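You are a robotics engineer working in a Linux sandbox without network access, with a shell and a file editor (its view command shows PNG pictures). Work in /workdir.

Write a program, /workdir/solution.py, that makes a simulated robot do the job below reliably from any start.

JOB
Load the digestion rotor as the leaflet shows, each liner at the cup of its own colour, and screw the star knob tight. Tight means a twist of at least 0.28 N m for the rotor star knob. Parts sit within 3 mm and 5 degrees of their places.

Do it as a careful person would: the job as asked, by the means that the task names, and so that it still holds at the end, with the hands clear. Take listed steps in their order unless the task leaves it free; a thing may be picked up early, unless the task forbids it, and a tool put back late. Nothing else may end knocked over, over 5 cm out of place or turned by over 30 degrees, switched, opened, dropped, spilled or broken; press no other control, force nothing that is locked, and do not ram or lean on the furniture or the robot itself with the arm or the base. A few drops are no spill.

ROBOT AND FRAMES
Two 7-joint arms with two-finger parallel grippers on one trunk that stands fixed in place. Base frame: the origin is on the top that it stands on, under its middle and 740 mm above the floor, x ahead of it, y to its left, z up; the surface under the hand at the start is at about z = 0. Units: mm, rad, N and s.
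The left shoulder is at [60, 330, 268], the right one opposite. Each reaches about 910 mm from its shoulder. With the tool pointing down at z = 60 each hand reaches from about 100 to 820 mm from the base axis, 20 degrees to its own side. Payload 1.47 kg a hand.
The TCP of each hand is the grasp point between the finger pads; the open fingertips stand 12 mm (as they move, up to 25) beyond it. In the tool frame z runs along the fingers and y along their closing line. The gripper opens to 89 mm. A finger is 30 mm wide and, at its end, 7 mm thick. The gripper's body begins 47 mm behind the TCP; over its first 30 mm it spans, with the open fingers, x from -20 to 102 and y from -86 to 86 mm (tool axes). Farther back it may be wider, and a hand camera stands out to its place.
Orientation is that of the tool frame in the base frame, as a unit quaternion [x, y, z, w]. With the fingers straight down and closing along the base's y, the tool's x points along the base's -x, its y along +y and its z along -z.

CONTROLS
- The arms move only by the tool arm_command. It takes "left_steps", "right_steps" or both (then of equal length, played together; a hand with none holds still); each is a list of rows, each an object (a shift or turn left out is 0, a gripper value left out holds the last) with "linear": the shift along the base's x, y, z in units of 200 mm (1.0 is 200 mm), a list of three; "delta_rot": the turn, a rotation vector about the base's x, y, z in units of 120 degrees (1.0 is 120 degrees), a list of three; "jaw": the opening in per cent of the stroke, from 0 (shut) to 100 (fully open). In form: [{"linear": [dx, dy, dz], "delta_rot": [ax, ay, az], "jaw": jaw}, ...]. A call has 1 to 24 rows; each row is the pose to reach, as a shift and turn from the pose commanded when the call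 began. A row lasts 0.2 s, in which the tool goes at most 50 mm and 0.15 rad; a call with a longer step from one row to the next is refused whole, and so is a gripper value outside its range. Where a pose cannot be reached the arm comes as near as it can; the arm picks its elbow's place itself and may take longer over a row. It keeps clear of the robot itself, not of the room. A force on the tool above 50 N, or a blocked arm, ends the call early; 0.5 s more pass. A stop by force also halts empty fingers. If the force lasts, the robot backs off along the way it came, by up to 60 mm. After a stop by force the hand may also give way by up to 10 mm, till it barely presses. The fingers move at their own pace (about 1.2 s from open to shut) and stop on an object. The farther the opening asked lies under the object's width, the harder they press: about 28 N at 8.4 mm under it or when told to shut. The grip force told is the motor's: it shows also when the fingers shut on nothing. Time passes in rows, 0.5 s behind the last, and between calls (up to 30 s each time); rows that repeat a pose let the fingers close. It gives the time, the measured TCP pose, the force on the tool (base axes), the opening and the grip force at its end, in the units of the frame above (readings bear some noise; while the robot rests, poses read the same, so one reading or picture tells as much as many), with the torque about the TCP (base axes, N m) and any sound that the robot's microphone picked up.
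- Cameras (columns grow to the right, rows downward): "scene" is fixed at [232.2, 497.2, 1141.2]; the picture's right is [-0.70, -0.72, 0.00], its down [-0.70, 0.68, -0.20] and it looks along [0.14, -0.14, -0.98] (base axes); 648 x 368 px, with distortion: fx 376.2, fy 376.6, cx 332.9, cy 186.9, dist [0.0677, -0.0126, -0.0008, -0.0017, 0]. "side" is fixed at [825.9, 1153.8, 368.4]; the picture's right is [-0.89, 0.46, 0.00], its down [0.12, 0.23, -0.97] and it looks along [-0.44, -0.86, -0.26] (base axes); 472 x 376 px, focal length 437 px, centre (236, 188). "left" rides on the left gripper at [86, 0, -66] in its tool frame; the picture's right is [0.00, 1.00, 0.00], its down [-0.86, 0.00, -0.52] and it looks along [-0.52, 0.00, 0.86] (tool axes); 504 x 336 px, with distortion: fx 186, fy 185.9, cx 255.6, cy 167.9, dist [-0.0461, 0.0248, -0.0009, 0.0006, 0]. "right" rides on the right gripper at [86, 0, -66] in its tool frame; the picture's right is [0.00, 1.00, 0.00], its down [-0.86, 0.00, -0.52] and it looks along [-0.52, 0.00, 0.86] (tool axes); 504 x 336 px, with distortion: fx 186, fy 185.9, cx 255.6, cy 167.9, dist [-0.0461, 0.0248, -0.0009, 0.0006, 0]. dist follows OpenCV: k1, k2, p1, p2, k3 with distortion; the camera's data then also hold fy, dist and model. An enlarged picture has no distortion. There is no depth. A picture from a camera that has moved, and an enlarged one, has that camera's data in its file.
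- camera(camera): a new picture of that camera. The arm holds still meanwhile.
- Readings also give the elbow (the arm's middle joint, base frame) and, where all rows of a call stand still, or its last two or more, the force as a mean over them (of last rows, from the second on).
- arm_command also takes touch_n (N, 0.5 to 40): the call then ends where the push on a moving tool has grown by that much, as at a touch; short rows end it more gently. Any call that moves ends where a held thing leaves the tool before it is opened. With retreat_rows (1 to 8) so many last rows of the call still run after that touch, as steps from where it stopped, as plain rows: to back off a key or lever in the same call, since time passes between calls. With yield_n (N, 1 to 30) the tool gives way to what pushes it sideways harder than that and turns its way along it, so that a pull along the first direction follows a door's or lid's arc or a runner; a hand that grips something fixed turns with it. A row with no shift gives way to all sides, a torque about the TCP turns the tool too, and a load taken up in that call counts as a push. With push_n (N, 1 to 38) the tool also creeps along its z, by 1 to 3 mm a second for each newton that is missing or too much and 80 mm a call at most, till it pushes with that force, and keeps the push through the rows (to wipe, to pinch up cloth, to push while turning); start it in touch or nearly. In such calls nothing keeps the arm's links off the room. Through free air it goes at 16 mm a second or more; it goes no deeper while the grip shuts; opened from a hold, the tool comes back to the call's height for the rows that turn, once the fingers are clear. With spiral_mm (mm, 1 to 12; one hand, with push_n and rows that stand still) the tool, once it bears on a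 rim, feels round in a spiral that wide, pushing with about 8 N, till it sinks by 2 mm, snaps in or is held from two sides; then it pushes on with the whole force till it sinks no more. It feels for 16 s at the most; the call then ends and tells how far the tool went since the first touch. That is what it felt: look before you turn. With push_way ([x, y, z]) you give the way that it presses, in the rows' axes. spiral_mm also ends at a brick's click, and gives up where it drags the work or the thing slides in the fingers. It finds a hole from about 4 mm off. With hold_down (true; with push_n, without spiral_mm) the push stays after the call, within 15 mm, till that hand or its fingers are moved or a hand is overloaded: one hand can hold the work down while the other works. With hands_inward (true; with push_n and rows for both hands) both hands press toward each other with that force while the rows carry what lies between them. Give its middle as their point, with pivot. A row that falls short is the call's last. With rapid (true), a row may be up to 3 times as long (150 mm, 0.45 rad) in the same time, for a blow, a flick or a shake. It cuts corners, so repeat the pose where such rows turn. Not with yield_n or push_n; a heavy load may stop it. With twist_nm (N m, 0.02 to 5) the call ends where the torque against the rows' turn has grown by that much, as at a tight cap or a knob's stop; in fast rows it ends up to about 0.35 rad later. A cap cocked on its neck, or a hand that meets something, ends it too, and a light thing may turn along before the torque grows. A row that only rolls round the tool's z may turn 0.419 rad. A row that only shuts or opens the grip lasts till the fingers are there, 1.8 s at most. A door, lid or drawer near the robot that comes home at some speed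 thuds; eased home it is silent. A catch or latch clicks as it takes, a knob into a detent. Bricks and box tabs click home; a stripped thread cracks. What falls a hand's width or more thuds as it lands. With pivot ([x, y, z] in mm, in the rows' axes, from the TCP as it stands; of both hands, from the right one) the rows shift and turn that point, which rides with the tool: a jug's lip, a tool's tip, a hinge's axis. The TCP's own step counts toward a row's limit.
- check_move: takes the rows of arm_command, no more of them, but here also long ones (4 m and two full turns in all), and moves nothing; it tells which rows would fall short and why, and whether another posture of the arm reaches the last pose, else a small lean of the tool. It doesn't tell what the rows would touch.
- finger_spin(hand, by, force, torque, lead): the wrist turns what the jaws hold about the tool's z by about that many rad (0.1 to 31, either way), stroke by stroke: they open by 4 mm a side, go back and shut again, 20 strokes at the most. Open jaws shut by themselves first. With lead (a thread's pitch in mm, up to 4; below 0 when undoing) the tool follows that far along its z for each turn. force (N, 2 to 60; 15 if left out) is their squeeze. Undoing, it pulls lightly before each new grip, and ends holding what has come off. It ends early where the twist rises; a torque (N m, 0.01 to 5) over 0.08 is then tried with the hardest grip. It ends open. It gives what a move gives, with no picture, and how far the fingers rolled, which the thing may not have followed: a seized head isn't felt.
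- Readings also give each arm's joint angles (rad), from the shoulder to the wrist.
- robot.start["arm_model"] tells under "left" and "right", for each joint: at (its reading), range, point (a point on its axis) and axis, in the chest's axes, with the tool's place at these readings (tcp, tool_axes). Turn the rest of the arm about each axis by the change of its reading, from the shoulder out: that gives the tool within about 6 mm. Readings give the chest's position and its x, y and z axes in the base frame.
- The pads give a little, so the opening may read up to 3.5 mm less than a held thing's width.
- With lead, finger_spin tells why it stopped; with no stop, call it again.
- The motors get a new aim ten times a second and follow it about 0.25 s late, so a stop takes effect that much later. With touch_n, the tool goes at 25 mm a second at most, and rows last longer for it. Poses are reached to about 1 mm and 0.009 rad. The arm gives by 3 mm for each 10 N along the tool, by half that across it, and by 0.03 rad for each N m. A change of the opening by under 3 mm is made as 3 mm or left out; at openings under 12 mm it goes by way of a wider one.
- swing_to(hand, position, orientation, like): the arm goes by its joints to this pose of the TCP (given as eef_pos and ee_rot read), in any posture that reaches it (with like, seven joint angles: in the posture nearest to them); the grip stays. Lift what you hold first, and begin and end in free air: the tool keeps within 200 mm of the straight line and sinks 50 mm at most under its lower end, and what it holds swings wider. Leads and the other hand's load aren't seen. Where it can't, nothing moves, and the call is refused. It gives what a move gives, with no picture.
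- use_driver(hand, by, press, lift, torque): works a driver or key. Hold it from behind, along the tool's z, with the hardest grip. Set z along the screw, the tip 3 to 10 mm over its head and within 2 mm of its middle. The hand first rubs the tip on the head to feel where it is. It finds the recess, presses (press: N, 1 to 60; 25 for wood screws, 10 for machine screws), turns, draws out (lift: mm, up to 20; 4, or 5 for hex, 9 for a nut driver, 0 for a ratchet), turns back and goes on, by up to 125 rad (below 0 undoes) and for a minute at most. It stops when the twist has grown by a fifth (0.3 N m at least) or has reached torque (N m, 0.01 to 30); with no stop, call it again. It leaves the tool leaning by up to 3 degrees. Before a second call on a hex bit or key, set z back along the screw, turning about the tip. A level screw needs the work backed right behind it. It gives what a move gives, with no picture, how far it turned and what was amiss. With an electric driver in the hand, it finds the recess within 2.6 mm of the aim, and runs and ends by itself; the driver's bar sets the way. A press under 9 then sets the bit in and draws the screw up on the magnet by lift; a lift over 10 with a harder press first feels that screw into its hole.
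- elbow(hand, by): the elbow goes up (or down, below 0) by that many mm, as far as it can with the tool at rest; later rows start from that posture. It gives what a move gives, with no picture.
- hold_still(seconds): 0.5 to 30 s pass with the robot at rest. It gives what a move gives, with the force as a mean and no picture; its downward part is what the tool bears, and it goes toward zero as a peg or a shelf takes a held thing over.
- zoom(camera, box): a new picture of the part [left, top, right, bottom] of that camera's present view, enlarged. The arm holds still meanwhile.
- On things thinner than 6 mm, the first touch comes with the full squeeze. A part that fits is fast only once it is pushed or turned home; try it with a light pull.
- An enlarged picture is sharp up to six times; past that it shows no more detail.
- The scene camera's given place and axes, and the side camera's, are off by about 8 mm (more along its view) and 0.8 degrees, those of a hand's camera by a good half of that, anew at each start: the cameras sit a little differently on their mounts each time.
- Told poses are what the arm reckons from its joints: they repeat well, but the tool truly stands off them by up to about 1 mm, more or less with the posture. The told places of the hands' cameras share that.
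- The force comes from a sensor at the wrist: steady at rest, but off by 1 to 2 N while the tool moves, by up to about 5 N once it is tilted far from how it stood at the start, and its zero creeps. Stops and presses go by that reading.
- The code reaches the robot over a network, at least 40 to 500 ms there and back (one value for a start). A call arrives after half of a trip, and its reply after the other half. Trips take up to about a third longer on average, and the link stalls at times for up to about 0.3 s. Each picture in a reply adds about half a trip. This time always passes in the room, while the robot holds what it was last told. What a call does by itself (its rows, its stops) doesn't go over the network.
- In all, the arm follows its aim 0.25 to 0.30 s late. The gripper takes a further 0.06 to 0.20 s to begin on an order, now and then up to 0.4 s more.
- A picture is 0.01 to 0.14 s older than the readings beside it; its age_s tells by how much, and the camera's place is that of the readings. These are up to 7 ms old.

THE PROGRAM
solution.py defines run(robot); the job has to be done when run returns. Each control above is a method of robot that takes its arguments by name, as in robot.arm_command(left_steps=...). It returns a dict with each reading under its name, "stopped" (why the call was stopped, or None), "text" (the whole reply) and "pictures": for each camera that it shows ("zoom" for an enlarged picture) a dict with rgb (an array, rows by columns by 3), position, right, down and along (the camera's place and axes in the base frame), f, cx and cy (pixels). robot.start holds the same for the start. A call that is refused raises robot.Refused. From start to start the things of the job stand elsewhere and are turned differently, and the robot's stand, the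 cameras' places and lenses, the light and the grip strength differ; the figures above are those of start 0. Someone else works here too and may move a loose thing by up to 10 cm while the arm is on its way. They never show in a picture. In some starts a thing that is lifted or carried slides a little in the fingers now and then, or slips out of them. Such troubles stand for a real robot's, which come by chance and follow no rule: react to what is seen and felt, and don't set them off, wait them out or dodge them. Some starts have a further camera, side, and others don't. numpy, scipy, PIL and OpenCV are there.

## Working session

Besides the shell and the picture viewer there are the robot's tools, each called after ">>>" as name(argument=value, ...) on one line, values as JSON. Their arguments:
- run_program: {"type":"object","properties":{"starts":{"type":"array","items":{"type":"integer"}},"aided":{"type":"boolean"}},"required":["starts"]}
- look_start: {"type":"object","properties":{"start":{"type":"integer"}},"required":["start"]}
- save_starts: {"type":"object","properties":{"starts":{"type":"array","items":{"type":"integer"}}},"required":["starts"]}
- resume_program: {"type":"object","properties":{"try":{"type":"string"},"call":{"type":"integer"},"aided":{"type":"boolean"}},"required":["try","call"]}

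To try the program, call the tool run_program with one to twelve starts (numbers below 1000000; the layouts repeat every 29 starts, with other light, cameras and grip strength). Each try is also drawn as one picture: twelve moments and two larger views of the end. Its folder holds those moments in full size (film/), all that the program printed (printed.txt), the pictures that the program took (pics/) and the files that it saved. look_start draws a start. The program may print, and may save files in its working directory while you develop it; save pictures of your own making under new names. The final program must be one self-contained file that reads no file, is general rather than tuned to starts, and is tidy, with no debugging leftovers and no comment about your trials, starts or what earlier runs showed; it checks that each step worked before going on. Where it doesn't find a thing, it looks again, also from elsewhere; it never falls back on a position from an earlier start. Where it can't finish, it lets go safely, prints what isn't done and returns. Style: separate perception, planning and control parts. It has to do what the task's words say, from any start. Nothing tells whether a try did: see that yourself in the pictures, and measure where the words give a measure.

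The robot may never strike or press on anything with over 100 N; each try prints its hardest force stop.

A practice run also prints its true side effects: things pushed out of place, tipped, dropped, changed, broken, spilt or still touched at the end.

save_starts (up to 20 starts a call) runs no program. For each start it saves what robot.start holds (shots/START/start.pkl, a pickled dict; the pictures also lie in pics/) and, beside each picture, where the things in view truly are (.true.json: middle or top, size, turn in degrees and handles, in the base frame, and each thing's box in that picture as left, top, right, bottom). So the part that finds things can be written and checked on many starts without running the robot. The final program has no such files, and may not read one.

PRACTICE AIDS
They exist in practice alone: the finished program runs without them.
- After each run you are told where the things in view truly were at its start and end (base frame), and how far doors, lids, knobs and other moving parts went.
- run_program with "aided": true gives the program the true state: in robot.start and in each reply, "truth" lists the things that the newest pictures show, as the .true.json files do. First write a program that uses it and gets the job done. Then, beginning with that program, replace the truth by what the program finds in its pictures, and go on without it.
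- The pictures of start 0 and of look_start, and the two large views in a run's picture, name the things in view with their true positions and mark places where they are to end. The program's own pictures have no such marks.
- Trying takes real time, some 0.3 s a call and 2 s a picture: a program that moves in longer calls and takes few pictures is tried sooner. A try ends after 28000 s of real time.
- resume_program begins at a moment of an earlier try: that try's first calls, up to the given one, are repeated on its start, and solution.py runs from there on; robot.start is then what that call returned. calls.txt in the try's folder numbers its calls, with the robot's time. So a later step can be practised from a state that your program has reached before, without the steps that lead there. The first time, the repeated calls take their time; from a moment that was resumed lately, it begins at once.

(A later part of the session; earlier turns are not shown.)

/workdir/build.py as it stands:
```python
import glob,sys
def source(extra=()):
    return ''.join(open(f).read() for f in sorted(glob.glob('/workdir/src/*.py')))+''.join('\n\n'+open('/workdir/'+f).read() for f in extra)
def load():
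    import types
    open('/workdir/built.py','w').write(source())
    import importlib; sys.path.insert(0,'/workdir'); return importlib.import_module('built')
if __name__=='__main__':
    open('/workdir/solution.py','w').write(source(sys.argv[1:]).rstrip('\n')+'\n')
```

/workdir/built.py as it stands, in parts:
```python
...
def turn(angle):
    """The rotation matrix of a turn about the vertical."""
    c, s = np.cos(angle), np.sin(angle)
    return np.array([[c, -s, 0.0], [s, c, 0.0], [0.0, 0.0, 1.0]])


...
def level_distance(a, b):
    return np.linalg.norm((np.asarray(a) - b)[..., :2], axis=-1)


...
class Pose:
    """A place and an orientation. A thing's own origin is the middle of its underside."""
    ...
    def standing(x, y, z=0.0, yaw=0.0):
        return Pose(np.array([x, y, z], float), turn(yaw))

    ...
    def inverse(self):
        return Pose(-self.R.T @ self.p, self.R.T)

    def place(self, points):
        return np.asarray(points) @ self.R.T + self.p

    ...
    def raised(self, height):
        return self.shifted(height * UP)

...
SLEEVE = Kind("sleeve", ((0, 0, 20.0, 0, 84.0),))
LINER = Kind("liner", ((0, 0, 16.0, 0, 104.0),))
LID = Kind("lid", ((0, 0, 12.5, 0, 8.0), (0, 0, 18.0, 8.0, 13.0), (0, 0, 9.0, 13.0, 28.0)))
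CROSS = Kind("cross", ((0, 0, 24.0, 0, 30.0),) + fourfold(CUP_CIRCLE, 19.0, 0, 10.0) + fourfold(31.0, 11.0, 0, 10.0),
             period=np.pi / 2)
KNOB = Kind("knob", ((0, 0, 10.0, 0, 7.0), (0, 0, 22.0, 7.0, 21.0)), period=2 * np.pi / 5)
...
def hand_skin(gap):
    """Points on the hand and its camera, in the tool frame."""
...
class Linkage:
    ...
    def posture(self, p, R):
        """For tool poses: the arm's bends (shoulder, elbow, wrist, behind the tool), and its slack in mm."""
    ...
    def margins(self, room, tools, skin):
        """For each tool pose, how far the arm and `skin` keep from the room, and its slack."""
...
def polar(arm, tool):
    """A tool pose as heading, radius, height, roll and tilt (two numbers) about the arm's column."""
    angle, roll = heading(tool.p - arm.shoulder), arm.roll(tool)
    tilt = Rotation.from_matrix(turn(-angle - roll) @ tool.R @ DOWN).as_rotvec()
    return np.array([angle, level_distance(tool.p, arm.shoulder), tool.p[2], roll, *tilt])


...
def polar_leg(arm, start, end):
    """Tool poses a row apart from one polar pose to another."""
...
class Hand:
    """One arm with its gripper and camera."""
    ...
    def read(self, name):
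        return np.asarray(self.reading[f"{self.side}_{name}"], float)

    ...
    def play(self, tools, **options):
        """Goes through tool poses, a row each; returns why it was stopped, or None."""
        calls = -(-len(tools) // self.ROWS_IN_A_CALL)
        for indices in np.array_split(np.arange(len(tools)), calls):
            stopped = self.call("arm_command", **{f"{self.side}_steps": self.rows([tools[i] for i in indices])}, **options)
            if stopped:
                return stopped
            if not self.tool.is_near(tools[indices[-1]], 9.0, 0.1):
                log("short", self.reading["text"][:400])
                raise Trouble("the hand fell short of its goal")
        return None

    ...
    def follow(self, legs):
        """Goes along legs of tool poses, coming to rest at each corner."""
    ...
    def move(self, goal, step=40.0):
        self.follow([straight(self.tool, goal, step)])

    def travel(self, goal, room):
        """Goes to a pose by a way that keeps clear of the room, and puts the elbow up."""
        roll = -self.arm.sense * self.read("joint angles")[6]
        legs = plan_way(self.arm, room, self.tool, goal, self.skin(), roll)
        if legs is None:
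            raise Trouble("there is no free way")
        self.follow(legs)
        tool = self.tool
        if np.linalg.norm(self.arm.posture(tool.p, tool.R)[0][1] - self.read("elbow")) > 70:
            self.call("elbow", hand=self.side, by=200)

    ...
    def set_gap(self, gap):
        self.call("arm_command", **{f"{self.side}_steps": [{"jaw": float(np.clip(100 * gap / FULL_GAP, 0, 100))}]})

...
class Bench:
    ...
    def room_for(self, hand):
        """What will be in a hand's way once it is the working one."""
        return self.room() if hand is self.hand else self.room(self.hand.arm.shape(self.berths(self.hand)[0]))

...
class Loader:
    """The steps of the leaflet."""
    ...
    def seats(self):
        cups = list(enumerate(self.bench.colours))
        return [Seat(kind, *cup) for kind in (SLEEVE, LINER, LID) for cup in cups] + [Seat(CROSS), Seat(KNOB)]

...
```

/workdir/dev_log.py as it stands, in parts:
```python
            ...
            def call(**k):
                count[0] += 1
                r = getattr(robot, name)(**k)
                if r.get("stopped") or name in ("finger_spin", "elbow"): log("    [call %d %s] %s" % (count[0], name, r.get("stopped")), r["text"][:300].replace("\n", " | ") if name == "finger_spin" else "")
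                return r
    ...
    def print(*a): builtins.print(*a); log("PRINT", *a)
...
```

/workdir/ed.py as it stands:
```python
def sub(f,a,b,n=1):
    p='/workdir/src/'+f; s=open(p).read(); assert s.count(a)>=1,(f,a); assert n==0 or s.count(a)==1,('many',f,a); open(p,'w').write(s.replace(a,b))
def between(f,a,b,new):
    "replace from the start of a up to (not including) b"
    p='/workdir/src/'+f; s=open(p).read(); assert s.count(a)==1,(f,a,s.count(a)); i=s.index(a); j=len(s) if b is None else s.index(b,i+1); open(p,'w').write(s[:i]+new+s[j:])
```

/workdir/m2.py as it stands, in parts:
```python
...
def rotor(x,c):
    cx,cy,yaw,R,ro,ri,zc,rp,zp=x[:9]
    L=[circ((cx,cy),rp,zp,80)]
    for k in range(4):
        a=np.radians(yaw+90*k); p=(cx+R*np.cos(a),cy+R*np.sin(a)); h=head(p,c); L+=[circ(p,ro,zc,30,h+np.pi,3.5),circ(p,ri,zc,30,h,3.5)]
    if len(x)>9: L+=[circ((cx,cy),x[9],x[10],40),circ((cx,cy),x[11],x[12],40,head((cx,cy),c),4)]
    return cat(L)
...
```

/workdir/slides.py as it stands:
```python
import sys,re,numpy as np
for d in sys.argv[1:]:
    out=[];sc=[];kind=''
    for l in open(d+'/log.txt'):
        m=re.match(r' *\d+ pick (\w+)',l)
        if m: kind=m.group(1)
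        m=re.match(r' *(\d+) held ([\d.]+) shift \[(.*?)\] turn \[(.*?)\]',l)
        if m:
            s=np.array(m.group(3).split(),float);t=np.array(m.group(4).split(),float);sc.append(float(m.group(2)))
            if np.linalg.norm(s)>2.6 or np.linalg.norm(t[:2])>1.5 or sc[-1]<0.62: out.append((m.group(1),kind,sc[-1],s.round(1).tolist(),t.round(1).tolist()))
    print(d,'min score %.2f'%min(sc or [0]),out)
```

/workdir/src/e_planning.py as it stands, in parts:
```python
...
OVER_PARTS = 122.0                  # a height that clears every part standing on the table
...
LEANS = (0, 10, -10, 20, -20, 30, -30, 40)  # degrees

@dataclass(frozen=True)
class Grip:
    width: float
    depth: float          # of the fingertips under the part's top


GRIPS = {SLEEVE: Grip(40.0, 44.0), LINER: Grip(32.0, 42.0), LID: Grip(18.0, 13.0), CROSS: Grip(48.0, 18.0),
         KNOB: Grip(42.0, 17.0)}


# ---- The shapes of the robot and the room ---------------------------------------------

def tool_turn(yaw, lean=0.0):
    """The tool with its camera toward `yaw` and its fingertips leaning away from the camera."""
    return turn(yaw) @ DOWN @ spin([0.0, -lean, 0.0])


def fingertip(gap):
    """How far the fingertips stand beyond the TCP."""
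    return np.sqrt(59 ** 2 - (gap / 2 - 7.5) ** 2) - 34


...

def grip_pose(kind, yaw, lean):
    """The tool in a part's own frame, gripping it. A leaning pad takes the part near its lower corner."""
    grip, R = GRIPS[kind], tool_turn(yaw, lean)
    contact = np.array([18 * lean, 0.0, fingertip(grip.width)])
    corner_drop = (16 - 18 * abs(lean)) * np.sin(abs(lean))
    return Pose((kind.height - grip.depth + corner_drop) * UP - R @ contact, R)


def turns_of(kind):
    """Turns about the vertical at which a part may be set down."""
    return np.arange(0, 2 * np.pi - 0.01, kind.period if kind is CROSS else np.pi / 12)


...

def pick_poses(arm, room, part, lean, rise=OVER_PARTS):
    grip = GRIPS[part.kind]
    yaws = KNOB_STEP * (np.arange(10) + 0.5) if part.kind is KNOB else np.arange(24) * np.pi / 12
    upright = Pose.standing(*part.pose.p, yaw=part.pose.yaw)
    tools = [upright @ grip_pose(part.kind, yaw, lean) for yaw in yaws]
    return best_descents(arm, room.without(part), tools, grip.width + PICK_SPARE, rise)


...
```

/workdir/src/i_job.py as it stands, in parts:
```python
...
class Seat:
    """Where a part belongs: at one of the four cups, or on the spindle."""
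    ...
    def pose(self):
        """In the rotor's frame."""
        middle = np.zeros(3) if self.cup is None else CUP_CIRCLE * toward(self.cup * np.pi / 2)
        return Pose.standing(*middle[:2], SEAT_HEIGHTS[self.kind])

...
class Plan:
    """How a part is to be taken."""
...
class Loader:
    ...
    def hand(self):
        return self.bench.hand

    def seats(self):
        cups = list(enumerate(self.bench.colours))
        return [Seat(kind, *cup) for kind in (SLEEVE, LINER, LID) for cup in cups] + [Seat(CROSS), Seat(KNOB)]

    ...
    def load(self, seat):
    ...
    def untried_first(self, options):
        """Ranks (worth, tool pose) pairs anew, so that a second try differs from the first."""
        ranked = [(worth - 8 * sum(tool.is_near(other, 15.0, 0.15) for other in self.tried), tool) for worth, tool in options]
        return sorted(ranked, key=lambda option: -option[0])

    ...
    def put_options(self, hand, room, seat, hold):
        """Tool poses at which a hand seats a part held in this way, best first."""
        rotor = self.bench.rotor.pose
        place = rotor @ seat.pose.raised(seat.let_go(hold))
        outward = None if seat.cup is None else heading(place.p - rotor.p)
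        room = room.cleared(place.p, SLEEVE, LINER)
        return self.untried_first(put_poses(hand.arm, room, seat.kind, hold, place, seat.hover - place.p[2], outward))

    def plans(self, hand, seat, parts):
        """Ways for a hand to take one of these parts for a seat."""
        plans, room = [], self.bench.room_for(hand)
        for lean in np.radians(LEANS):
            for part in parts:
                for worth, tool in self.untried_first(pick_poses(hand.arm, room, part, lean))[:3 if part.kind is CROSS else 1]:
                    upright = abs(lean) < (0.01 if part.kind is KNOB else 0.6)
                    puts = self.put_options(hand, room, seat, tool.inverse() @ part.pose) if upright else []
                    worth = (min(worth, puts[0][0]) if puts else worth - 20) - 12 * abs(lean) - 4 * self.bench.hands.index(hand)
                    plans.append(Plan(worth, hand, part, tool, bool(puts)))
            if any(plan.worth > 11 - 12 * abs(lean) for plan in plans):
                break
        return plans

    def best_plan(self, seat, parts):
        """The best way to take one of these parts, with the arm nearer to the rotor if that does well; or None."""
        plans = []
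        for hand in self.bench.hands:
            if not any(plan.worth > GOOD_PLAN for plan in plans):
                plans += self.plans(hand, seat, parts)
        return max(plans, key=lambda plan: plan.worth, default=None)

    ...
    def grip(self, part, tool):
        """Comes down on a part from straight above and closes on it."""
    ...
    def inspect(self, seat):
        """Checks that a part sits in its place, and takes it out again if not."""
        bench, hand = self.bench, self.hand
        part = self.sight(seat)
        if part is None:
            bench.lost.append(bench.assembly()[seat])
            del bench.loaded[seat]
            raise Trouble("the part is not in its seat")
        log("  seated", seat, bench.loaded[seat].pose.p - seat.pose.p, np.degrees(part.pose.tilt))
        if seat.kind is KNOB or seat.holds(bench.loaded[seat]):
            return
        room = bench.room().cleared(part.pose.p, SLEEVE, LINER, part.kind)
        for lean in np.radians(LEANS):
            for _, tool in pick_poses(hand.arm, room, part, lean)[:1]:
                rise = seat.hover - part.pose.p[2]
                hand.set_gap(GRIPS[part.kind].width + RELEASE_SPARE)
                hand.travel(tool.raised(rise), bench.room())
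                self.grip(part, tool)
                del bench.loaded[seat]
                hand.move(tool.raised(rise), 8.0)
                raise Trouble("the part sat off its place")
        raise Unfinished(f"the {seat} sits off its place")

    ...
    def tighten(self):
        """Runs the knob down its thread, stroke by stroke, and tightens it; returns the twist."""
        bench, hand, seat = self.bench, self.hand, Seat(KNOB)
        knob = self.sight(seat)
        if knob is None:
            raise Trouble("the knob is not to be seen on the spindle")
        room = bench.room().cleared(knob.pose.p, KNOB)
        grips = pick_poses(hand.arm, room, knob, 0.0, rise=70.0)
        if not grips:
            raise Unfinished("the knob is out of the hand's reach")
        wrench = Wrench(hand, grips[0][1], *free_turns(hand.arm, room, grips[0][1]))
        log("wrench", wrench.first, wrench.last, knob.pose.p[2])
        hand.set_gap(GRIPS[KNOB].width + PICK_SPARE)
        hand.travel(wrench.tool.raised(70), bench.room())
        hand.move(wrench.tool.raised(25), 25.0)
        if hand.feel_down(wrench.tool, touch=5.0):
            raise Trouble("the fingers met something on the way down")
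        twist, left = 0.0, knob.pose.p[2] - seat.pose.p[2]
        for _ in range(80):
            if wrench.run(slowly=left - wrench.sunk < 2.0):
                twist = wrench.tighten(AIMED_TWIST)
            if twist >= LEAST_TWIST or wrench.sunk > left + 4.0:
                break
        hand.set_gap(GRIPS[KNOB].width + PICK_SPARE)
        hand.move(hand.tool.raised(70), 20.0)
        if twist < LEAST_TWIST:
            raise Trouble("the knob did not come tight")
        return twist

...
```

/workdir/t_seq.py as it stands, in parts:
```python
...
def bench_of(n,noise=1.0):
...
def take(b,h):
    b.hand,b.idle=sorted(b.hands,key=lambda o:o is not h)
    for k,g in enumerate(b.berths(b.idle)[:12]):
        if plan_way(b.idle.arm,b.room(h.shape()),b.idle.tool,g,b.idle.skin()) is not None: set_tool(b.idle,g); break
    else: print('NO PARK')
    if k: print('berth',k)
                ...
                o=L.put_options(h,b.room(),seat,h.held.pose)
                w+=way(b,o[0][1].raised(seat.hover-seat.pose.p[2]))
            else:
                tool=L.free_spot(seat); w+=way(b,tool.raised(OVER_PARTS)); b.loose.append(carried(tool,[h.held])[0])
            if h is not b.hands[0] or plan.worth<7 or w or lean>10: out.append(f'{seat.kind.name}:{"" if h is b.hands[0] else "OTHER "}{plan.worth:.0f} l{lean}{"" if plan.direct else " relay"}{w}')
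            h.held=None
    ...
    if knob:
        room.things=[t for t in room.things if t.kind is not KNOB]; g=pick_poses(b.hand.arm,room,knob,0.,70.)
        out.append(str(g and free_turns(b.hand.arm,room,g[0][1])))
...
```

```bash
cd /workdir && python3 - <<'EOF'
from ed import *
between('e_planning.py','@dataclass(frozen=True)\nclass Grip:','# ---- The shapes of the robot','''@dataclass(frozen=True)
class Grip:
    width: float
    depths: tuple   # of the fingertips under the part's top: a deep, secure one, then any that needs less room


GRIPS = {SLEEVE: Grip(40.0, (44.0, 22.0)), LINER: Grip(32.0, (42.0, 17.0)), LID: Grip(18.0, (13.0,)),
         CROSS: Grip(48.0, (18.0,)), KNOB: Grip(42.0, (17.0,))}


''')
sub('e_planning.py','''def grip_pose(kind, yaw, lean):''','''def grip_pose(kind, yaw, lean, depth):''')
sub('e_planning.py','''    grip, R = GRIPS[kind], tool_turn(yaw, lean)
    contact = np.array([18 * lean, 0.0, fingertip(grip.width)])''','''    R = tool_turn(yaw, lean)
    contact = np.array([18 * lean, 0.0, fingertip(GRIPS[kind].width)])''')
sub('e_planning.py','kind.height - grip.depth + corner_drop','kind.height - depth + corner_drop')
sub('e_planning.py','def pick_poses(arm, room, part, lean, rise=OVER_PARTS):','def pick_poses(arm, room, part, lean, depth, rise=OVER_PARTS):')
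sub('e_planning.py','grip_pose(part.kind, yaw, lean) for','grip_pose(part.kind, yaw, lean, depth) for')
between('i_job.py','''        for lean in np.radians(LEANS):
            for part in parts:''','    def best_plan','''        depths = GRIPS[seat.kind].depths
        styles = [(12 * abs(lean) + 9 * depths.index(depth), lean, depth) for lean in np.radians(LEANS) for depth in depths]
        for cost, lean, depth in sorted(styles, key=lambda style: style[0]):
            if any(plan.worth > max(11 - cost, 0) for plan in plans):
                break
            for part in parts:
                picks = self.untried_first(pick_poses(hand.arm, room, part, lean, depth))
                for worth, tool in picks[:3 if part.kind is CROSS else 1]:
                    upright = abs(lean) < (0.01 if part.kind is KNOB else 0.6)
                    puts = self.put_options(hand, room, seat, tool.inverse() @ part.pose) if upright else []
                    worth = (min(worth, puts[0][0]) if puts else worth - 30) - cost - 4 * self.bench.hands.index(hand)
                    plans.append(Plan(worth, hand, part, tool, bool(puts)))
        return plans

''')
sub('i_job.py','pick_poses(hand.arm, room, part, lean)[:1]','pick_poses(hand.arm, room, part, lean, GRIPS[part.kind].depths[-1])[:1]')
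sub('i_job.py','pick_poses(hand.arm, room, knob, 0.0, rise=70.0)','pick_poses(hand.arm, room, knob, 0.0, 13.0, rise=70.0)')
EOF
sed -i 's/pick_poses(b.hand.arm,room,knob,0.,70.)/pick_poses(b.hand.arm,room,knob,0.,13.,70.)/; s/seat.hover-seat.pose.p\[2\])/seat.hover-(o[0][1]@h.held.pose).p[2])/; s/ l{lean}{/ l{lean} z{plan.tool.p[2]:.0f}{/' t_seq.py
python3 -c "import build;build.load()"; (timeout 500 python3 t_seq.py 4 5 6 10 > /tmp/a.txt 2>&1 &) ; timeout 500 python3 t_seq.py 12 13 27 19 > /tmp/b.txt 2>&1; sleep 20; cat /tmp/a.txt /tmp/b.txt | cut -c60-400
```

```text
['sleeve:-9 l30 z68', 'sleeve:9 l20 z68', '[3, -4]'] 27s
['sleeve:-9 l30 z68', 'liner:5 l10 z89', 'lid:12 l20 z44', '[3, -3]'] 19s
 ['sleeve:8 l30 z68', 'sleeve:2 l30 z68', 'lid:12 l20 z44', '[3, -3]'] 10s
] ['sleeve:5 l30 z68', 'sleeve:6 l30 z68', '[3, -4]'] 18s

['sleeve:4 l0', 'knob:OTHER -11 l20 relay', '[3, -4]'] 19s
] ['sleeve:5 l30', 'sleeve:6 l30', '[3, -4]'] 18s
 ['lid:12 l20', 'lid:11 l20', '[4, -3]'] 13s
 ['sleeve:-3 l0 relay', 'sleeve:-3 l0 relay', 'sleeve:-3 l0 relay', 'liner:5 l10', 'lid:13 l20', 'knob:OTHER -11 l10 relay', '[3, -3]'] 113s
 ['sleeve:-0 l30', 'sleeve:7 l30', '[3, -3]'] 13s
 ['sleeve:-11 l30 z68', 'liner:5 l10 z89', 'lid:13 l20 z44', 'knob:OTHER -21 l10 z30 relay', '[3, -3]'] 28s
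 ['sleeve:-0 l30 z68', 'sleeve:7 l30 z68', '[3, -3]'] 27s
 ['sleeve:-13 l0 z64 relay', 'sleeve:-13 l0 z64 relay', 'sleeve:-13 l0 z64 relay', 'liner:5 l10 z89', '[3, -3]'] 177s
 ['sleeve:2 l10 z88', 'lid:8 l30 z45', 'knob:5 l0 z27', '[4, -3]'] 8s
```

```bash
cd /workdir && pkill -f t_seq; python3 - <<'EOF'
from ed import *
sub('i_job.py','''        cups = list(enumerate(self.bench.colours))
        return [Seat(kind, *cup) for kind in (SLEEVE, LINER, LID) for cup in cups] + [Seat(CROSS), Seat(KNOB)]''',
'''        """All seats in the leaflet's order; within a step, the cup that is most hemmed in by the robot comes first."""
        bench = self.bench
        cups = sorted(enumerate(bench.colours), key=lambda cup: level_distance(
            bench.rotor.pose.place(Seat(SLEEVE, *cup).pose.p), bench.hands[0].arm.shoulder))
        return [Seat(kind, *cup) for kind in (SLEEVE, LINER, LID) for cup in cups] + [Seat(CROSS), Seat(KNOB)]''')
EOF
python3 -c "import build;build.load()"; (timeout 300 python3 t_seq.py 4 5 10 > /tmp/a.txt 2>&1 &) ; timeout 300 python3 t_seq.py 12 13 27  > /tmp/b.txt 2>&1; sleep 5; cat /tmp/a.txt /tmp/b.txt | sed 's/\[(.*)\] //' | cut -c1-400
```

```text
4 ['sleeve:-9 l30 z68', 'sleeve:9 l20 z68', '[3, -4]'] 19s
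5 ['sleeve:-9 l30 z68', 'liner:5 l10 z89', 'lid:12 l20 z44', '[3, -3]'] 18s
10 ['sleeve:5 l30 z68', 'sleeve:6 l30 z68', '[3, -4]'] 21s
12 ['sleeve:-11 l30 z68', 'liner:5 l10 z89', 'lid:13 l20 z44', 'knob:OTHER -21 l10 z30 relay', '[3, -3]'] 24s
13 ['sleeve:-0 l30 z68', 'sleeve:7 l30 z68', '[3, -3]'] 19s
27 ['sleeve:-13 l0 z64 relay', 'sleeve:-13 l0 z64 relay', 'sleeve:-13 l0 z64 relay', 'liner:5 l10 z89', '[3, -3]'] 191s
```

```bash
cd /workdir && cat > m6.py <<'EOF'
def run(robot):
    np.set_printoptions(precision=2, suppress=True, linewidth=200)
    l = Hand(robot, "left")
    def go(x):
        l.follow([polar_leg(l.arm, polar(l.arm, l.tool), np.array(x + [0, 0, 0], float))])
    l.set_gap(45)
    go([1.9, 330, 330, 0])
    for r, roll in ((163, 0), (163, 1.2), (163, -1.2), (163, 2.1), (163, -2.1), (150, 0.5)):
        try:
            go([1.9, 260, 260, roll]); l.call("elbow", hand="left", by=200)
            go([1.9, r, 240, roll])
            for z in (160, 97, 76):
                l.move(Pose(np.append(l.tool.p[:2], z), l.tool.R), 20.0)
                e = turn(-1.9) @ (l.read("elbow") - l.arm.shoulder)
                print(r, roll, z, "elbow", e.round(), l.read("joint angles"), "slack %.0f" % l.arm.posture(l.tool.p, l.tool.R)[1])
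        except Trouble as t:
            print(r, roll, t, polar(l.arm, l.tool), l.reading["text"][:250].replace("\n", "|"))
            a = l.tool; l.call("arm_command", left_steps=[{"linear": [0, 0, 0.05]}]); print("   after +10:", l.tool.p - a.p)
        l.move(Pose(np.append(l.tool.p[:2], 240), l.tool.R), 20.0)
EOF
python3 build.py dev_log.py m6.py
```

```text
(no output)
```

>>> run_program(starts=[0])

```text
start 0: the program ran to its end; ended at 96 s after 46 calls; force stops 0; side effects: none; picture: runs/018_start0/film.png
truly, at the start (base frame, mm): digestion rotor middle [406.0, 163.0, 84.0], turned 47.0 degrees; pressure sleeve middle [552.0, 249.0, 42.0], turned -98.0 degrees; red banded liner middle [303.0, 27.0, 52.0], turned 50.0 degrees; liner lid middle [488.0, 283.0, 14.0], turned -3.0 degrees; pressure sleeve middle [302.0, 374.0, 42.0], turned -142.0 degrees; yellow banded liner middle [229.0, 87.0, 52.0], turned -11.0 degrees; liner lid middle [419.0, 478.0, 14.0], turned 6.0 degrees; pressure sleeve middle [450.0, 351.0, 42.0], turned -161.0 degrees; green banded liner middle [277.0, -40.0, 52.0], turned -52.0 degrees; liner lid middle [206.0, 327.0, 14.0], turned 115.0 degrees; pressure sleeve middle [725.0, 315.0, 42.0], turned -88.0 degrees; blue banded liner middle [143.0, 120.0, 52.0], turned 31.0 degrees; liner lid middle [280.0, 224.0, 14.0], turned 34.0 degrees; rotor clamping cross middle [706.0, 495.0, 15.0], turned 27.0 degrees; rotor star knob middle [183.0, -108.0, 11.0], turned 150.0 degrees; leaflet middle [552.0, -7.0, 133.0], turned -137.0 degrees
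truly, at the end (base frame, mm): digestion rotor middle [406.0, 163.0, 84.0], turned 47.0 degrees; pressure sleeve middle [552.0, 249.0, 42.0], turned -98.0 degrees; red banded liner middle [303.0, 27.0, 52.0], turned 50.0 degrees; liner lid middle [488.0, 283.0, 14.0], turned -3.0 degrees; pressure sleeve middle [302.0, 374.0, 42.0], turned -142.0 degrees; yellow banded liner middle [229.0, 87.0, 52.0], turned -11.0 degrees; liner lid middle [419.0, 478.0, 14.0], turned 6.0 degrees; pressure sleeve middle [450.0, 351.0, 42.0], turned -161.0 degrees; green banded liner middle [277.0, -40.0, 52.0], turned -52.0 degrees; liner lid middle [206.0, 327.0, 14.0], turned 115.0 degrees; pressure sleeve middle [725.0, 315.0, 42.0], turned -88.0 degrees; blue banded liner middle [143.0, 120.0, 52.0], turned 31.0 degrees; liner lid middle [280.0, 224.0, 14.0], turned 34.0 degrees; rotor clamping cross middle [706.0, 495.0, 15.0], turned 27.0 degrees; rotor star knob middle [183.0, -108.0, 11.0], turned 150.0 degrees; leaflet middle [552.0, -7.0, 133.0], turned -137.0 degrees
-0.1, -0.1, 0.2]|left_moment: [0.02, -0.01, 0.0]|left_finger_gap: 45.2|left_finger_force: 0.0|left_joint angles: [-1.653, -1.286, -0.34, 3.161, 
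   after +10: [ 0.3  0.1 10. ]
163 1.2 160 elbow [-264.    3.  137.] [-1.89 -1.27  0.    3.06 -0.    1.35  1.21] slack 20
163 1.2 the hand fell short of its goal [  1.9  163.52 116.3    1.21   0.01  -0.01   0.  ] time: 26.8|left_eef_pos: [7.7, 485.0, 116.3]|left_ee_rot: [0.019, 1.0, -0.003, -0.003]|left_contact_force: [-0.3, -0.3, 0.1]|left_moment: [0.04, -0.05, 0.01]|left_finger_gap: 45.2|left_finger_force: 0.0|left_joint angles: [-2.178, -1.286, 0.4, 3.161,
   after +10: [ 0.  -0.7 10.3]
163 -1.2 160 elbow [-264.    4.  137.] [-1.89 -1.27 -0.01  3.06 -0.01  1.35 -1.19] slack 20
163 -1.2 the hand fell short of its goal [  1.9  163.05 118.9   -1.21   0.     0.    -0.  ] time: 41.7|left_eef_pos: [7.4, 484.4, 118.9]|left_ee_rot: [0.94, 0.34, 0.0, 0.0]|left_contact_force: [-0.1, 0.2, 0.2]|left_moment: [-0.02, -0.04, 0.0]|left_finger_gap: 45.2|left_finger_force: 0.0|left_joint angles: [-1.635, -1.286, -0.353, 3.159, -0.
   after +10: [ 0.2 -0.5  9.6]
163 2.1 160 elbow [-262.  -47.  132.] [-2.05 -1.28  0.14  3.06  0.14  1.36  1.97] slack 19
163 2.1 the hand fell short of its goal [  1.9  163.14 116.4    2.11  -0.     0.     0.  ] time: 58.9|left_eef_pos: [7.7, 484.6, 116.4]|left_ee_rot: [-0.419, 0.908, 0.001, 0.0]|left_contact_force: [0.0, -0.2, 0.2]|left_moment: [0.03, -0.01, 0.0]|left_finger_gap: 45.2|left_finger_force: 0.1|left_joint angles: [-2.21, -1.306, 0.424, 3.161, 0
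   after +10: [ 0.2 -0.8 10.3]
163 -2.1 160 elbow [-261.   49.  135.] [-1.74 -1.28 -0.15  3.05 -0.15  1.37 -1.96] slack 21
163 -2.1 the hand fell short of its goal [  1.9  162.16 117.    -2.1   -0.    -0.    -0.  ] time: 77.7|left_eef_pos: [8.1, 483.7, 117.0]|left_ee_rot: [0.995, -0.102, 0.001, 0.001]|left_contact_force: [-0.4, -0.1, 0.0]|left_moment: [0.0, -0.05, 0.0]|left_finger_gap: 45.2|left_finger_force: 0.2|left_joint angles: [-1.621, -1.288, -0.372, 3.16
   after +10: [ 0.   0.3 11. ]
150 0.5 160 elbow [-269.  -76.  103.] [-2.13 -1.39  0.22  3.07  0.22  1.45  0.28] slack 14
150 0.5 the hand fell short of its goal [  1.9  151.07 126.4    0.5   -0.    -0.    -0.  ] time: 92.8|left_eef_pos: [11.4, 473.1, 126.4]|left_ee_rot: [0.365, 0.931, 0.001, -0.001]|left_contact_force: [-0.2, -0.2, 0.2]|left_moment: [0.03, -0.04, 0.0]|left_finger_gap: 45.2|left_finger_force: 0.1|left_joint angles: [-2.238, -1.436, 0.422, 3.1
   after +10: [ 0.1 -0.3  9.7]
```

```bash
cd /workdir && cat > t_near.py <<'EOF'
from t_seq import *
for n in map(int,sys.argv[1:]):
  b=bench_of(n,0.); take(b,b.hands[0]); L=Loader(b); seat=L.seats()[0]
  place=b.rotor.pose@seat.pose
  print(n,'r',level_distance(place.p,b.hand.arm.shoulder))
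  for h in b.hands:
   room=b.room_for(h)
   for depth in (44,22,14):
    out=[]
    for lean in (0,10,15,20,25,30,35,40,-10,-15,-20,-25,-30,-35,-40):
        hold=grip_pose(SLEEVE,0.,np.radians(lean),depth).inverse()
        tools=[place@Pose.standing(0,0,yaw=y)@hold.inverse() for y in np.radians(np.arange(0,360,7.5))]
        ms=[h.arm.margins(room,[t.raised(z) for t in tools],hand_skin(49)) for z in (0,30,60,110,168)]
        m=np.min([x[0] for x in ms],0); s=np.min([x[1] for x in ms],0)
        k=np.argmax(np.where(s>0,m,-99))
        if s[k]>0 and m[k]>-8: out.append('%d:%.0f(s%.0f r%.1f)'%(lean,m[k],s[k],h.arm.roll(tools[k])))
    print(' ',h.side,depth,' '.join(out))
EOF
python3 t_near.py 27 12 4
```

```text
27 r 162.9780506094953
  left 44 10:3(s1 r0.4) 15:2(s22 r0.4) 20:-1(s43 r0.4) 25:1(s18 r-1.3) 30:1(s8 r-1.5) 35:4(s7 r-1.6) 40:6(s3 r-1.8) -20:-1(s2 r1.9)
  left 22 10:5(s13 r0.4) 15:2(s32 r0.4) 20:2(s52 r0.4) 25:2(s37 r-1.1) 30:4(s3 r-1.6) 35:4(s14 r-1.6) 40:6(s9 r-1.8) -10:0(s0 r-2.2) -15:-0(s8 r2.0) -20:2(s7 r1.9) -25:1(s6 r1.6) -30:4(s3 r1.5) -35:-4(s4 r-1.4)
  left 14 10:7(s17 r0.4) 15:3(s37 r0.4) 20:2(s56 r0.4) 25:2(s40 r-1.1) 30:4(s7 r-1.6) 35:6(s2 r-1.8) 40:6(s12 r-1.8) -10:5(s2 r-2.1) -15:1(s2 r-2.1) -20:2(s9 r1.9) -25:1(s10 r1.6) -30:4(s7 r1.5) -35:6(s2 r1.4) -40:-2(s0 r-1.3)
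  right 44 15:-7(s81 r-1.8) 20:-5(s73 r-1.7) 25:-7(s60 r-1.5) 30:-7(s59 r-1.9) 40:-8(s74 r-1.7)
  right 22 15:-3(s72 r-1.8) 20:-2(s65 r-1.7) 25:-1(s74 r-1.9) 30:1(s65 r-1.9) 35:-0(s72 r-1.8) 40:-1(s26 r-1.4)
  right 14 15:-7(s69 r-1.8) 20:0(s62 r-1.7) 25:-0(s76 r-1.9) 30:2(s68 r-1.9) 35:1(s74 r-1.8) 40:0(s23 r-1.4) -40:-7(s67 r1.3)
12 r 175.9708456471764
  left 44 10:3(s13 r0.4) 15:2(s34 r0.4) 20:-1(s59 r0.1) 25:2(s4 r-1.5) 30:2(s16 r-1.5) 35:3(s44 r-1.4) 40:3(s58 r-1.4) -15:-6(s0 r1.9) -20:-5(s3 r1.7) -25:2(s4 r1.6) -30:0(s1 r1.5)
  left 22 10:5(s26 r0.1) 15:2(s44 r0.4) 20:2(s68 r0.1) 25:2(s25 r-1.4) 30:3(s37 r-1.4) 35:4(s63 r-1.3) 40:4(s77 r-1.3) -10:0(s4 r-2.0) -15:-0(s13 r2.0) -20:2(s4 r1.6) -25:2(s9 r1.7) -30:2(s5 r1.6) -35:2(s3 r1.4)
  left 14 10:7(s31 r0.1) 15:3(s48 r0.4) 20:2(s72 r0.1) 25:2(s28 r-1.4) 30:3(s40 r-1.4) 35:4(s1 r1.8) 40:4(s11 r1.8) -10:1(s8 r-2.0) -15:-0(s14 r2.0) -20:2(s8 r1.6) -25:2(s11 r1.7) -30:2(s8 r1.6) -35:4(s1 r-1.3) -40:4(s2 r-1.3)
  right 44 10:-4(s84 r-1.9) 15:2(s84 r-1.8) 20:-1(s78 r-1.8) 25:-4(s84 r-1.6) 30:-7(s67 r-1.8) 40:-8(s37 r-1.3) -20:-7(s9 r2.1) -40:-8(s15 r1.9)
  right 22 10:-1(s91 r-1.9) 15:2(s90 r-1.8) 20:2(s85 r-1.8) 25:1(s76 r-1.6) 30:1(s15 r-2.3) 35:0(s66 r-1.8) 40:0(s59 r-1.8) -25:-5(s5 r2.1) -30:-1(s0 r2.1) -35:-2(s12 r2.0) -40:0(s59 r1.3)
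  right 14 10:-4(s93 r-1.9) 15:3(s93 r-1.8) 20:2(s87 r-1.8) 25:1(s73 r-1.6) 30:2(s18 r-2.3) 35:1(s19 r-2.2) 40:0(s61 r-1.8) -20:-7(s12 r2.1) -25:-4(s6 r2.1) -30:-2(s2 r2.1) -35:-2(s13 r2.0) -40:-1(s9 r2.0)
4 r 166.46744374044292
  left 44 10:3(s1 r0.6) 15:2(s21 r0.6) 20:1(s1 r-1.3) 25:2(s35 r-1.1) 30:2(s51 r-1.1) 35:3(s78 r-0.9) 40:3(s96 r-0.9) -20:1(s1 r1.8) -25:4(s4 r1.7) -30:6(s1 r1.6)
  left 22 10:5(s12 r0.6) 15:2(s31 r0.6) 20:4(s3 r-1.5) 25:6(s1 r-1.6) 30:3(s68 r-0.9) 35:4(s93 r-0.8) 40:4(s1 r-1.8) -10:0(s2 r-2.1) -15:1(s1 r1.8) -20:4(s3 r1.7) -25:6(s1 r1.6) -30:6(s10 r1.6) -35:9(s5 r1.4)
  left 14 10:7(s17 r0.6) 15:3(s35 r0.6) 20:4(s7 r-1.5) 25:6(s6 r-1.6) 30:9(s1 r-1.7) 35:4(s96 r-0.8) 40:4(s3 r-1.8) -10:5(s7 r-2.1) -15:2(s11 r-2.0) -20:4(s7 r1.7) -25:6(s6 r1.6) -30:9(s1 r1.4) -35:9(s8 r1.4) -40:14(s2 r1.3)
  right 44 15:-4(s74 r-1.8) 20:-5(s44 r-1.4) 25:-7(s26 r-1.3) 30:-7(s68 r-1.7) 35:-6(s0 r-2.3) 40:-8(s27 r-1.4) -40:-8(s27 r1.7)
  right 22 15:-2(s57 r-1.7) 20:-1(s35 r-1.4) 25:-1(s59 r-1.7) 30:1(s60 r-1.7) 35:-0(s42 r-1.5) 40:-1(s20 r-1.4) -40:-5(s66 r1.3)
  right 14 15:-4(s62 r-1.8) 20:1(s32 r-1.4) 25:-0(s56 r-1.7) 30:2(s57 r-1.7) 35:1(s39 r-1.5) 40:-1(s17 r-1.4) -40:-6(s59 r1.5)
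```

```bash
cd /workdir && python3 - <<'EOF'
from ed import *
sub('i_job.py','worth - 30) - cost','worth - 45) - cost')
sub('e_planning.py','kind.period if kind is CROSS else np.pi / 12)','kind.period if kind is CROSS else np.pi / 18)')
sub('e_planning.py','Grip(40.0, (44.0, 22.0))','Grip(40.0, (44.0, 18.0))')
EOF
python3 -c "import build;build.load()"; (timeout 300 python3 t_seq.py 4 5 10 26 > /tmp/a.txt 2>&1 &) ; timeout 300 python3 t_seq.py 12 13 27 6  > /tmp/b.txt 2>&1; sleep 15; cat /tmp/a.txt /tmp/b.txt | sed 's/\[(.*)\] //' | cut -c1-400; python3 build.py dev_log.py
```

```text
Traceback (most recent call last):
  File "/workdir/t_seq.py", line 1, in <module>
    from devlib import *
  File "/workdir/devlib.py", line 6, in <module>
    np.set_printoptions(precision=2,suppress=True,linewidth=170)
    ^^
NameError: name 'np' is not defined
```

>>> run_program(starts=[6,18,26,27])

```text
start 6: the program ran to its end; ended at 751 s after 404 calls; force stops 0; side effects: none; picture: runs/019_start6/film.png
truly, at the start (base frame, mm): digestion rotor middle [333.0, 281.0, 84.0], turned -4.0 degrees; pressure sleeve middle [94.0, 245.0, 42.0], turned 168.0 degrees; red banded liner middle [402.0, 52.0, 52.0], turned -44.0 degrees; liner lid middle [201.0, 568.0, 14.0], turned 46.0 degrees; pressure sleeve middle [166.0, 312.0, 42.0], turned -7.0 degrees; yellow banded liner middle [337.0, 112.0, 52.0], turned -136.0 degrees; liner lid middle [163.0, 227.0, 14.0], turned 8.0 degrees; pressure sleeve middle [258.0, 460.0, 42.0], turned -120.0 degrees; green banded liner middle [405.0, 137.0, 52.0], turned -53.0 degrees; liner lid middle [71.0, 154.0, 14.0], turned 60.0 degrees; pressure sleeve middle [510.0, 554.0, 42.0], turned -63.0 degrees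; blue banded liner middle [268.0, 60.0, 52.0], turned -174.0 degrees; liner lid middle [457.0, -62.0, 14.0], turned 103.0 degrees; rotor clamping cross middle [248.0, 680.0, 15.0], turned -89.0 degrees; rotor star knob middle [230.0, -28.0, 11.0], turned -87.0 degrees; weighing paper box middle [628.0, -320.0, 25.0], turned -84.0 degrees
truly, at the end (base frame, mm): digestion rotor middle [332.0, 281.0, 84.0], turned -6.0 degrees; pressure sleeve middle [367.0, 238.0, 56.0], turned -174.0 degrees; red banded liner middle [289.0, 245.0, 66.0], turned -108.0 degrees; liner lid middle [296.0, 324.0, 124.0], turned 55.0 degrees; pressure sleeve middle [375.0, 316.0, 56.0], turned 22.0 degrees; yellow banded liner middle [368.0, 238.0, 66.0], turned -107.0 degrees; liner lid middle [368.0, 238.0, 124.0], turned 37.0 degrees; pressure sleeve middle [289.0, 245.0, 56.0], turned 80.0 degrees; green banded liner middle [375.0, 316.0, 66.0], turned -18.0 degrees; liner lid middle [375.0, 316.0, 124.0], turned 136.0 degrees; pressure sleeve middle [296.0, 324.0, 56.0], turned -4.0 degrees; blue banded liner middle [296.0, 323.0, 66.0], turned -31.0 degrees; liner lid middle [289.0, 244.0, 124.0], turned 62.0 degrees; rotor clamping cross middle [332.0, 281.0, 138.0], turned 174.0 degrees; rotor star knob middle [332.0, 281.0, 164.0], turned -44.0 degrees; leaflet middle [594.0, 245.0, 133.0], turned -92.0 degrees
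sleeve at the yellow cup: the hand fell short of its goal
sleeve at the yellow cup: a move was stopped: stopped in row 5 (left hand): the held thing left the tool; the commanded pose is now the measured one
knob tightened to 0.44 N m
real 436 s, cpu 30 s, calls 404

start 18: the program ran to its end; ended at 346 s after 187 calls; force stops 0; side effects: none; picture: runs/019_start18/film.png
truly, at the start (base frame, mm): digestion rotor middle [382.0, 139.0, 84.0], turned -37.0 degrees; pressure sleeve middle [224.0, 283.0, 42.0], turned 58.0 degrees; red banded liner middle [272.0, -83.0, 52.0], turned -160.0 degrees; liner lid middle [356.0, 366.0, 14.0], turned -7.0 degrees; pressure sleeve middle [562.0, 229.0, 42.0], turned 75.0 degrees; yellow banded liner middle [235.0, 200.0, 52.0], turned 23.0 degrees; liner lid middle [473.0, 259.0, 14.0], turned -88.0 degrees; pressure sleeve middle [487.0, 626.0, 42.0], turned -175.0 degrees; green banded liner middle [269.0, -8.0, 52.0], turned 144.0 degrees; liner lid middle [153.0, 221.0, 14.0], turned -77.0 degrees; pressure sleeve middle [614.0, 368.0, 42.0], turned 51.0 degrees; blue banded liner middle [166.0, 66.0, 52.0], turned -108.0 degrees; liner lid middle [206.0, -136.0, 14.0], turned -53.0 degrees; rotor clamping cross middle [477.0, 425.0, 15.0], turned 162.0 degrees; rotor star knob middle [108.0, 131.0, 11.0], turned -105.0 degrees; leaflet middle [544.0, -25.0, 133.0], turned -136.0 degrees
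truly, at the end (base frame, mm): digestion rotor middle [382.0, 139.0, 84.0], turned -37.0 degrees; pressure sleeve middle [255.0, 253.0, 20.0], turned 74.0 degrees; red banded liner middle [272.0, -83.0, 52.0], turned -160.0 degrees; liner lid middle [356.0, 366.0, 14.0], turned -7.0 degrees; pressure sleeve middle [391.0, 83.0, 56.0], turned 14.0 degrees; yellow banded liner middle [235.0, 200.0, 52.0], turned 23.0 degrees; liner lid middle [473.0, 259.0, 14.0], turned -88.0 degrees; pressure sleeve middle [374.0, 194.0, 56.0], turned -107.0 degrees; green banded liner middle [269.0, -8.0, 52.0], turned 144.0 degrees; liner lid middle [153.0, 221.0, 14.0], turned -77.0 degrees; pressure sleeve middle [327.0, 130.0, 56.0], turned -120.0 degrees; blue banded liner middle [166.0, 66.0, 52.0], turned -108.0 degrees; liner lid middle [206.0, -136.0, 14.0], turned -53.0 degrees; rotor clamping cross middle [477.0, 425.0, 15.0], turned 162.0 degrees; rotor star knob middle [108.0, 131.0, 11.0], turned -105.0 degrees
sleeve at the green cup: a move was stopped: stopped in row 9 (left hand): the held thing left the tool; the commanded pose is now the measured one
Not done: no part was found for the sleeve at the green cup
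real 168 s, cpu 28 s, calls 187

start 26: the program ran to its end; ended at 727 s after 417 calls; force stops 0; side effects: none; picture: runs/019_start26/film.png
truly, at the start (base frame, mm): digestion rotor middle [347.0, 205.0, 84.0], turned -138.0 degrees; pressure sleeve middle [417.0, 359.0, 42.0], turned 106.0 degrees; red banded liner middle [281.0, 8.0, 52.0], turned 160.0 degrees; liner lid middle [417.0, 61.0, 14.0], turned -7.0 degrees; pressure sleeve middle [606.0, 304.0, 42.0], turned 138.0 degrees; yellow banded liner middle [226.0, 106.0, 52.0], turned -30.0 degrees; liner lid middle [374.0, 572.0, 14.0], turned 148.0 degrees; pressure sleeve middle [482.0, 466.0, 42.0], turned -90.0 degrees; green banded liner middle [328.0, -35.0, 52.0], turned -136.0 degrees; liner lid middle [499.0, 272.0, 14.0], turned -93.0 degrees; pressure sleeve middle [183.0, 338.0, 42.0], turned 82.0 degrees; blue banded liner middle [144.0, 52.0, 52.0], turned 30.0 degrees; liner lid middle [129.0, -21.0, 14.0], turned 157.0 degrees; rotor clamping cross middle [618.0, 451.0, 15.0], turned 46.0 degrees; rotor star knob middle [65.0, -58.0, 11.0], turned -27.0 degrees; leaflet middle [544.0, -19.0, 133.0], turned -134.0 degrees
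truly, at the end (base frame, mm): digestion rotor middle [347.0, 206.0, 84.0], turned -138.0 degrees; pressure sleeve middle [345.0, 150.0, 56.0], turned 20.0 degrees; red banded liner middle [351.0, 261.0, 66.0], turned -83.0 degrees; liner lid middle [351.0, 262.0, 124.0], turned -1.0 degrees; pressure sleeve middle [351.0, 261.0, 56.0], turned -135.0 degrees; yellow banded liner middle [292.0, 208.0, 66.0], turned -124.0 degrees; liner lid middle [292.0, 207.0, 124.0], turned 15.0 degrees; pressure sleeve middle [292.0, 208.0, 56.0], turned 107.0 degrees; green banded liner middle [345.0, 150.0, 66.0], turned -141.0 degrees; liner lid middle [345.0, 150.0, 124.0], turned -116.0 degrees; pressure sleeve middle [403.0, 203.0, 56.0], turned 59.0 degrees; blue banded liner middle [404.0, 203.0, 66.0], turned 84.0 degrees; liner lid middle [404.0, 203.0, 124.0], turned 165.0 degrees; rotor clamping cross middle [348.0, 205.0, 138.0], turned 42.0 degrees; rotor star knob middle [347.0, 206.0, 164.0], turned -107.0 degrees; leaflet middle [544.0, -19.0, 133.0], turned -134.0 degrees
sleeve at the green cup: the part stopped 30 mm short of its seat
knob: the hand fell short of its goal
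knob tightened to 0.45 N m
real 441 s, cpu 31 s, calls 417

start 27: the program ran to its end; ended at 645 s after 385 calls; force stops 0; side effects: none; picture: runs/019_start27/film.png
truly, at the start (base frame, mm): digestion rotor middle [258.0, 253.0, 84.0], turned -42.0 degrees; pressure sleeve middle [475.0, 236.0, 42.0], turned -29.0 degrees; red banded liner middle [205.0, -140.0, 52.0], turned -137.0 degrees; liner lid middle [282.0, 81.0, 14.0], turned -112.0 degrees; pressure sleeve middle [451.0, 405.0, 42.0], turned 83.0 degrees; yellow banded liner middle [180.0, 106.0, 52.0], turned 103.0 degrees; liner lid middle [367.0, 159.0, 14.0], turned -73.0 degrees; pressure sleeve middle [587.0, 252.0, 42.0], turned -141.0 degrees; green banded liner middle [314.0, 14.0, 52.0], turned -71.0 degrees; liner lid middle [458.0, 311.0, 14.0], turned 124.0 degrees; pressure sleeve middle [611.0, 354.0, 42.0], turned -98.0 degrees; blue banded liner middle [62.0, 128.0, 52.0], turned 32.0 degrees; liner lid middle [445.0, 144.0, 14.0], turned -45.0 degrees; rotor clamping cross middle [554.0, 476.0, 15.0], turned 56.0 degrees; rotor star knob middle [207.0, -59.0, 11.0], turned 123.0 degrees; leaflet middle [550.0, -21.0, 133.0], turned -136.0 degrees
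truly, at the end (base frame, mm): digestion rotor middle [258.0, 252.0, 84.0], turned -42.0 degrees; pressure sleeve middle [256.0, 309.0, 56.0], turned 44.0 degrees; red banded liner middle [202.0, 251.0, 66.0], turned 65.0 degrees; liner lid middle [261.0, 197.0, 124.0], turned -100.0 degrees; pressure sleeve middle [202.0, 251.0, 56.0], turned -56.0 degrees; yellow banded liner middle [261.0, 197.0, 66.0], turned 103.0 degrees; liner lid middle [202.0, 251.0, 124.0], turned -140.0 degrees; pressure sleeve middle [314.0, 255.0, 56.0], turned -129.0 degrees; green banded liner middle [315.0, 255.0, 66.0], turned -46.0 degrees; liner lid middle [256.0, 309.0, 124.0], turned 157.0 degrees; pressure sleeve middle [261.0, 197.0, 56.0], turned 175.0 degrees; blue banded liner middle [256.0, 309.0, 66.0], turned -175.0 degrees; liner lid middle [314.0, 255.0, 124.0], turned -33.0 degrees; rotor clamping cross middle [258.0, 253.0, 138.0], turned 48.0 degrees; rotor star knob middle [258.0, 252.0, 164.0], turned 165.0 degrees
knob tightened to 0.45 N m
real 405 s, cpu 39 s, calls 385
```

```bash
cd /workdir && python3 - <<'EOF'
s=open('build.py').read().replace("open('/workdir/built.py','w').write(source())","import os; t='/workdir/.built%d'%os.getpid(); open(t,'w').write(source()); os.replace(t,'/workdir/built.py')"); open('build.py','w').write(s)
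EOF
python3 slides.py runs/019_start*; for s in 6 18 26; do echo == $s; grep -E -B2 "PRINT|short " runs/019_start$s/log.txt | grep -v -E "down (True|False) short -?[0-3]\.|pic |^--|force on the tool changed" | grep -E -B2 "PRINT" | cut -c1-210 | head -30; done
```

```text
runs/019_start18 min score 0.80 []
runs/019_start26 min score 0.70 [('107', 'sleeve', 0.79, [0.0, -0.2, -31.1], [0.1, -1.2, -0.0]), ('323', 'knob', 0.79, [1.3, 1.4, -12.4], [0.2, -0.6, 0.5])]
runs/019_start27 min score 0.73 [('53', 'sleeve', 0.92, [-0.9, -0.5, 0.6], [-0.2, 2.2, -0.0])]
runs/019_start6 min score 0.75 [('292', 'cross', 0.84, [-0.9, -0.3, -2.9], [-0.2, -0.1, -0.0])]
== 6
left_elbow: [-33.0, 442.1, 527.9]
left hand out of reach, approached as far as the arm can: row 4 (row 4: the arm would m
106 PRINT sleeve at the yellow cup: the hand fell short of its goal
--
108 put sleeve at the yellow cup 16.80 [ -0.29 325.93  82.32  -0.13  -0.     0.52   0.  ]
109     [call 109 arm_command] stopped in row 5 (left hand): the held thing left the tool; the commanded pose is now the measured one 
109 PRINT sleeve at the yellow cup: a move was stopped: stopped in row 5 (left hand): the held thing left the tool; the commanded pose is now the measured one
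--
372   turned 2.42 0.05 8.41 [-0.06  1.1  -0.17] 41.40 [-2.5  0.4  2.5] [ 0.16 -0.2  -0.1 ] -0.10
400   tight 0.44 28 [0.15 0.3  0.33 0.2  0.37 0.35 0.17 0.4  0.45 0.45 0.37 0.53 0.42 0.48]
402 PRINT knob tightened to 0.44 N m
== 18
122 put sleeve at the green cup 16.89 [ -0.45 420.99  80.69   0.07   0.01   0.35  -0.  ]
123     [call 123 arm_command] stopped in row 9 (left hand): the held thing left the tool; the commanded pose is now the measured one 
123 PRINT sleeve at the green cup: a move was stopped: stopped in row 9 (left hand): the held thing left the tool; the commanded pose is now the measured one
183     [call 183 elbow] None 
186     [call 186 elbow] None 
187 PRINT Not done: no part was found for the sleeve at the green cup
== 26
 59   off [-0.37 -0.98 57.23] 0.20 [ 0.69 -0.7  -0.09  2.93 -0.29  0.87 -1.79]
102   down True short 30.45 [ 0.16 -0.47 30.45] [ 0.4 -0.8  0.2] 38.70
103 PRINT sleeve at the green cup: the part stopped 30 mm short of its seat
--
256   off [ 0.1  -0.2  42.84] 0.68 [ 0.45 -0.41  0.11  2.54  0.06  1.02 -0.15]
274   off [ 0.38 -0.27 42.16] 0.58 [ 0.27 -0.3   0.08  2.45  0.02  0.99 -0.06]
333 PRINT knob: the hand fell short of its goal
389   turned 2.42 2.13 8.91 [-0.41 -0.39 -0.34] 41.60 [-1.1 -0.3  0.1] [-0.03 -0.12  0.04] 0.05
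413   tight 0.45 24 [0.21 0.25 0.29 0.3  0.28 0.12 0.34 0.41 0.44 0.48 0.51 0.24 0.57 0.47]
415 PRINT knob tightened to 0.45 N m
```

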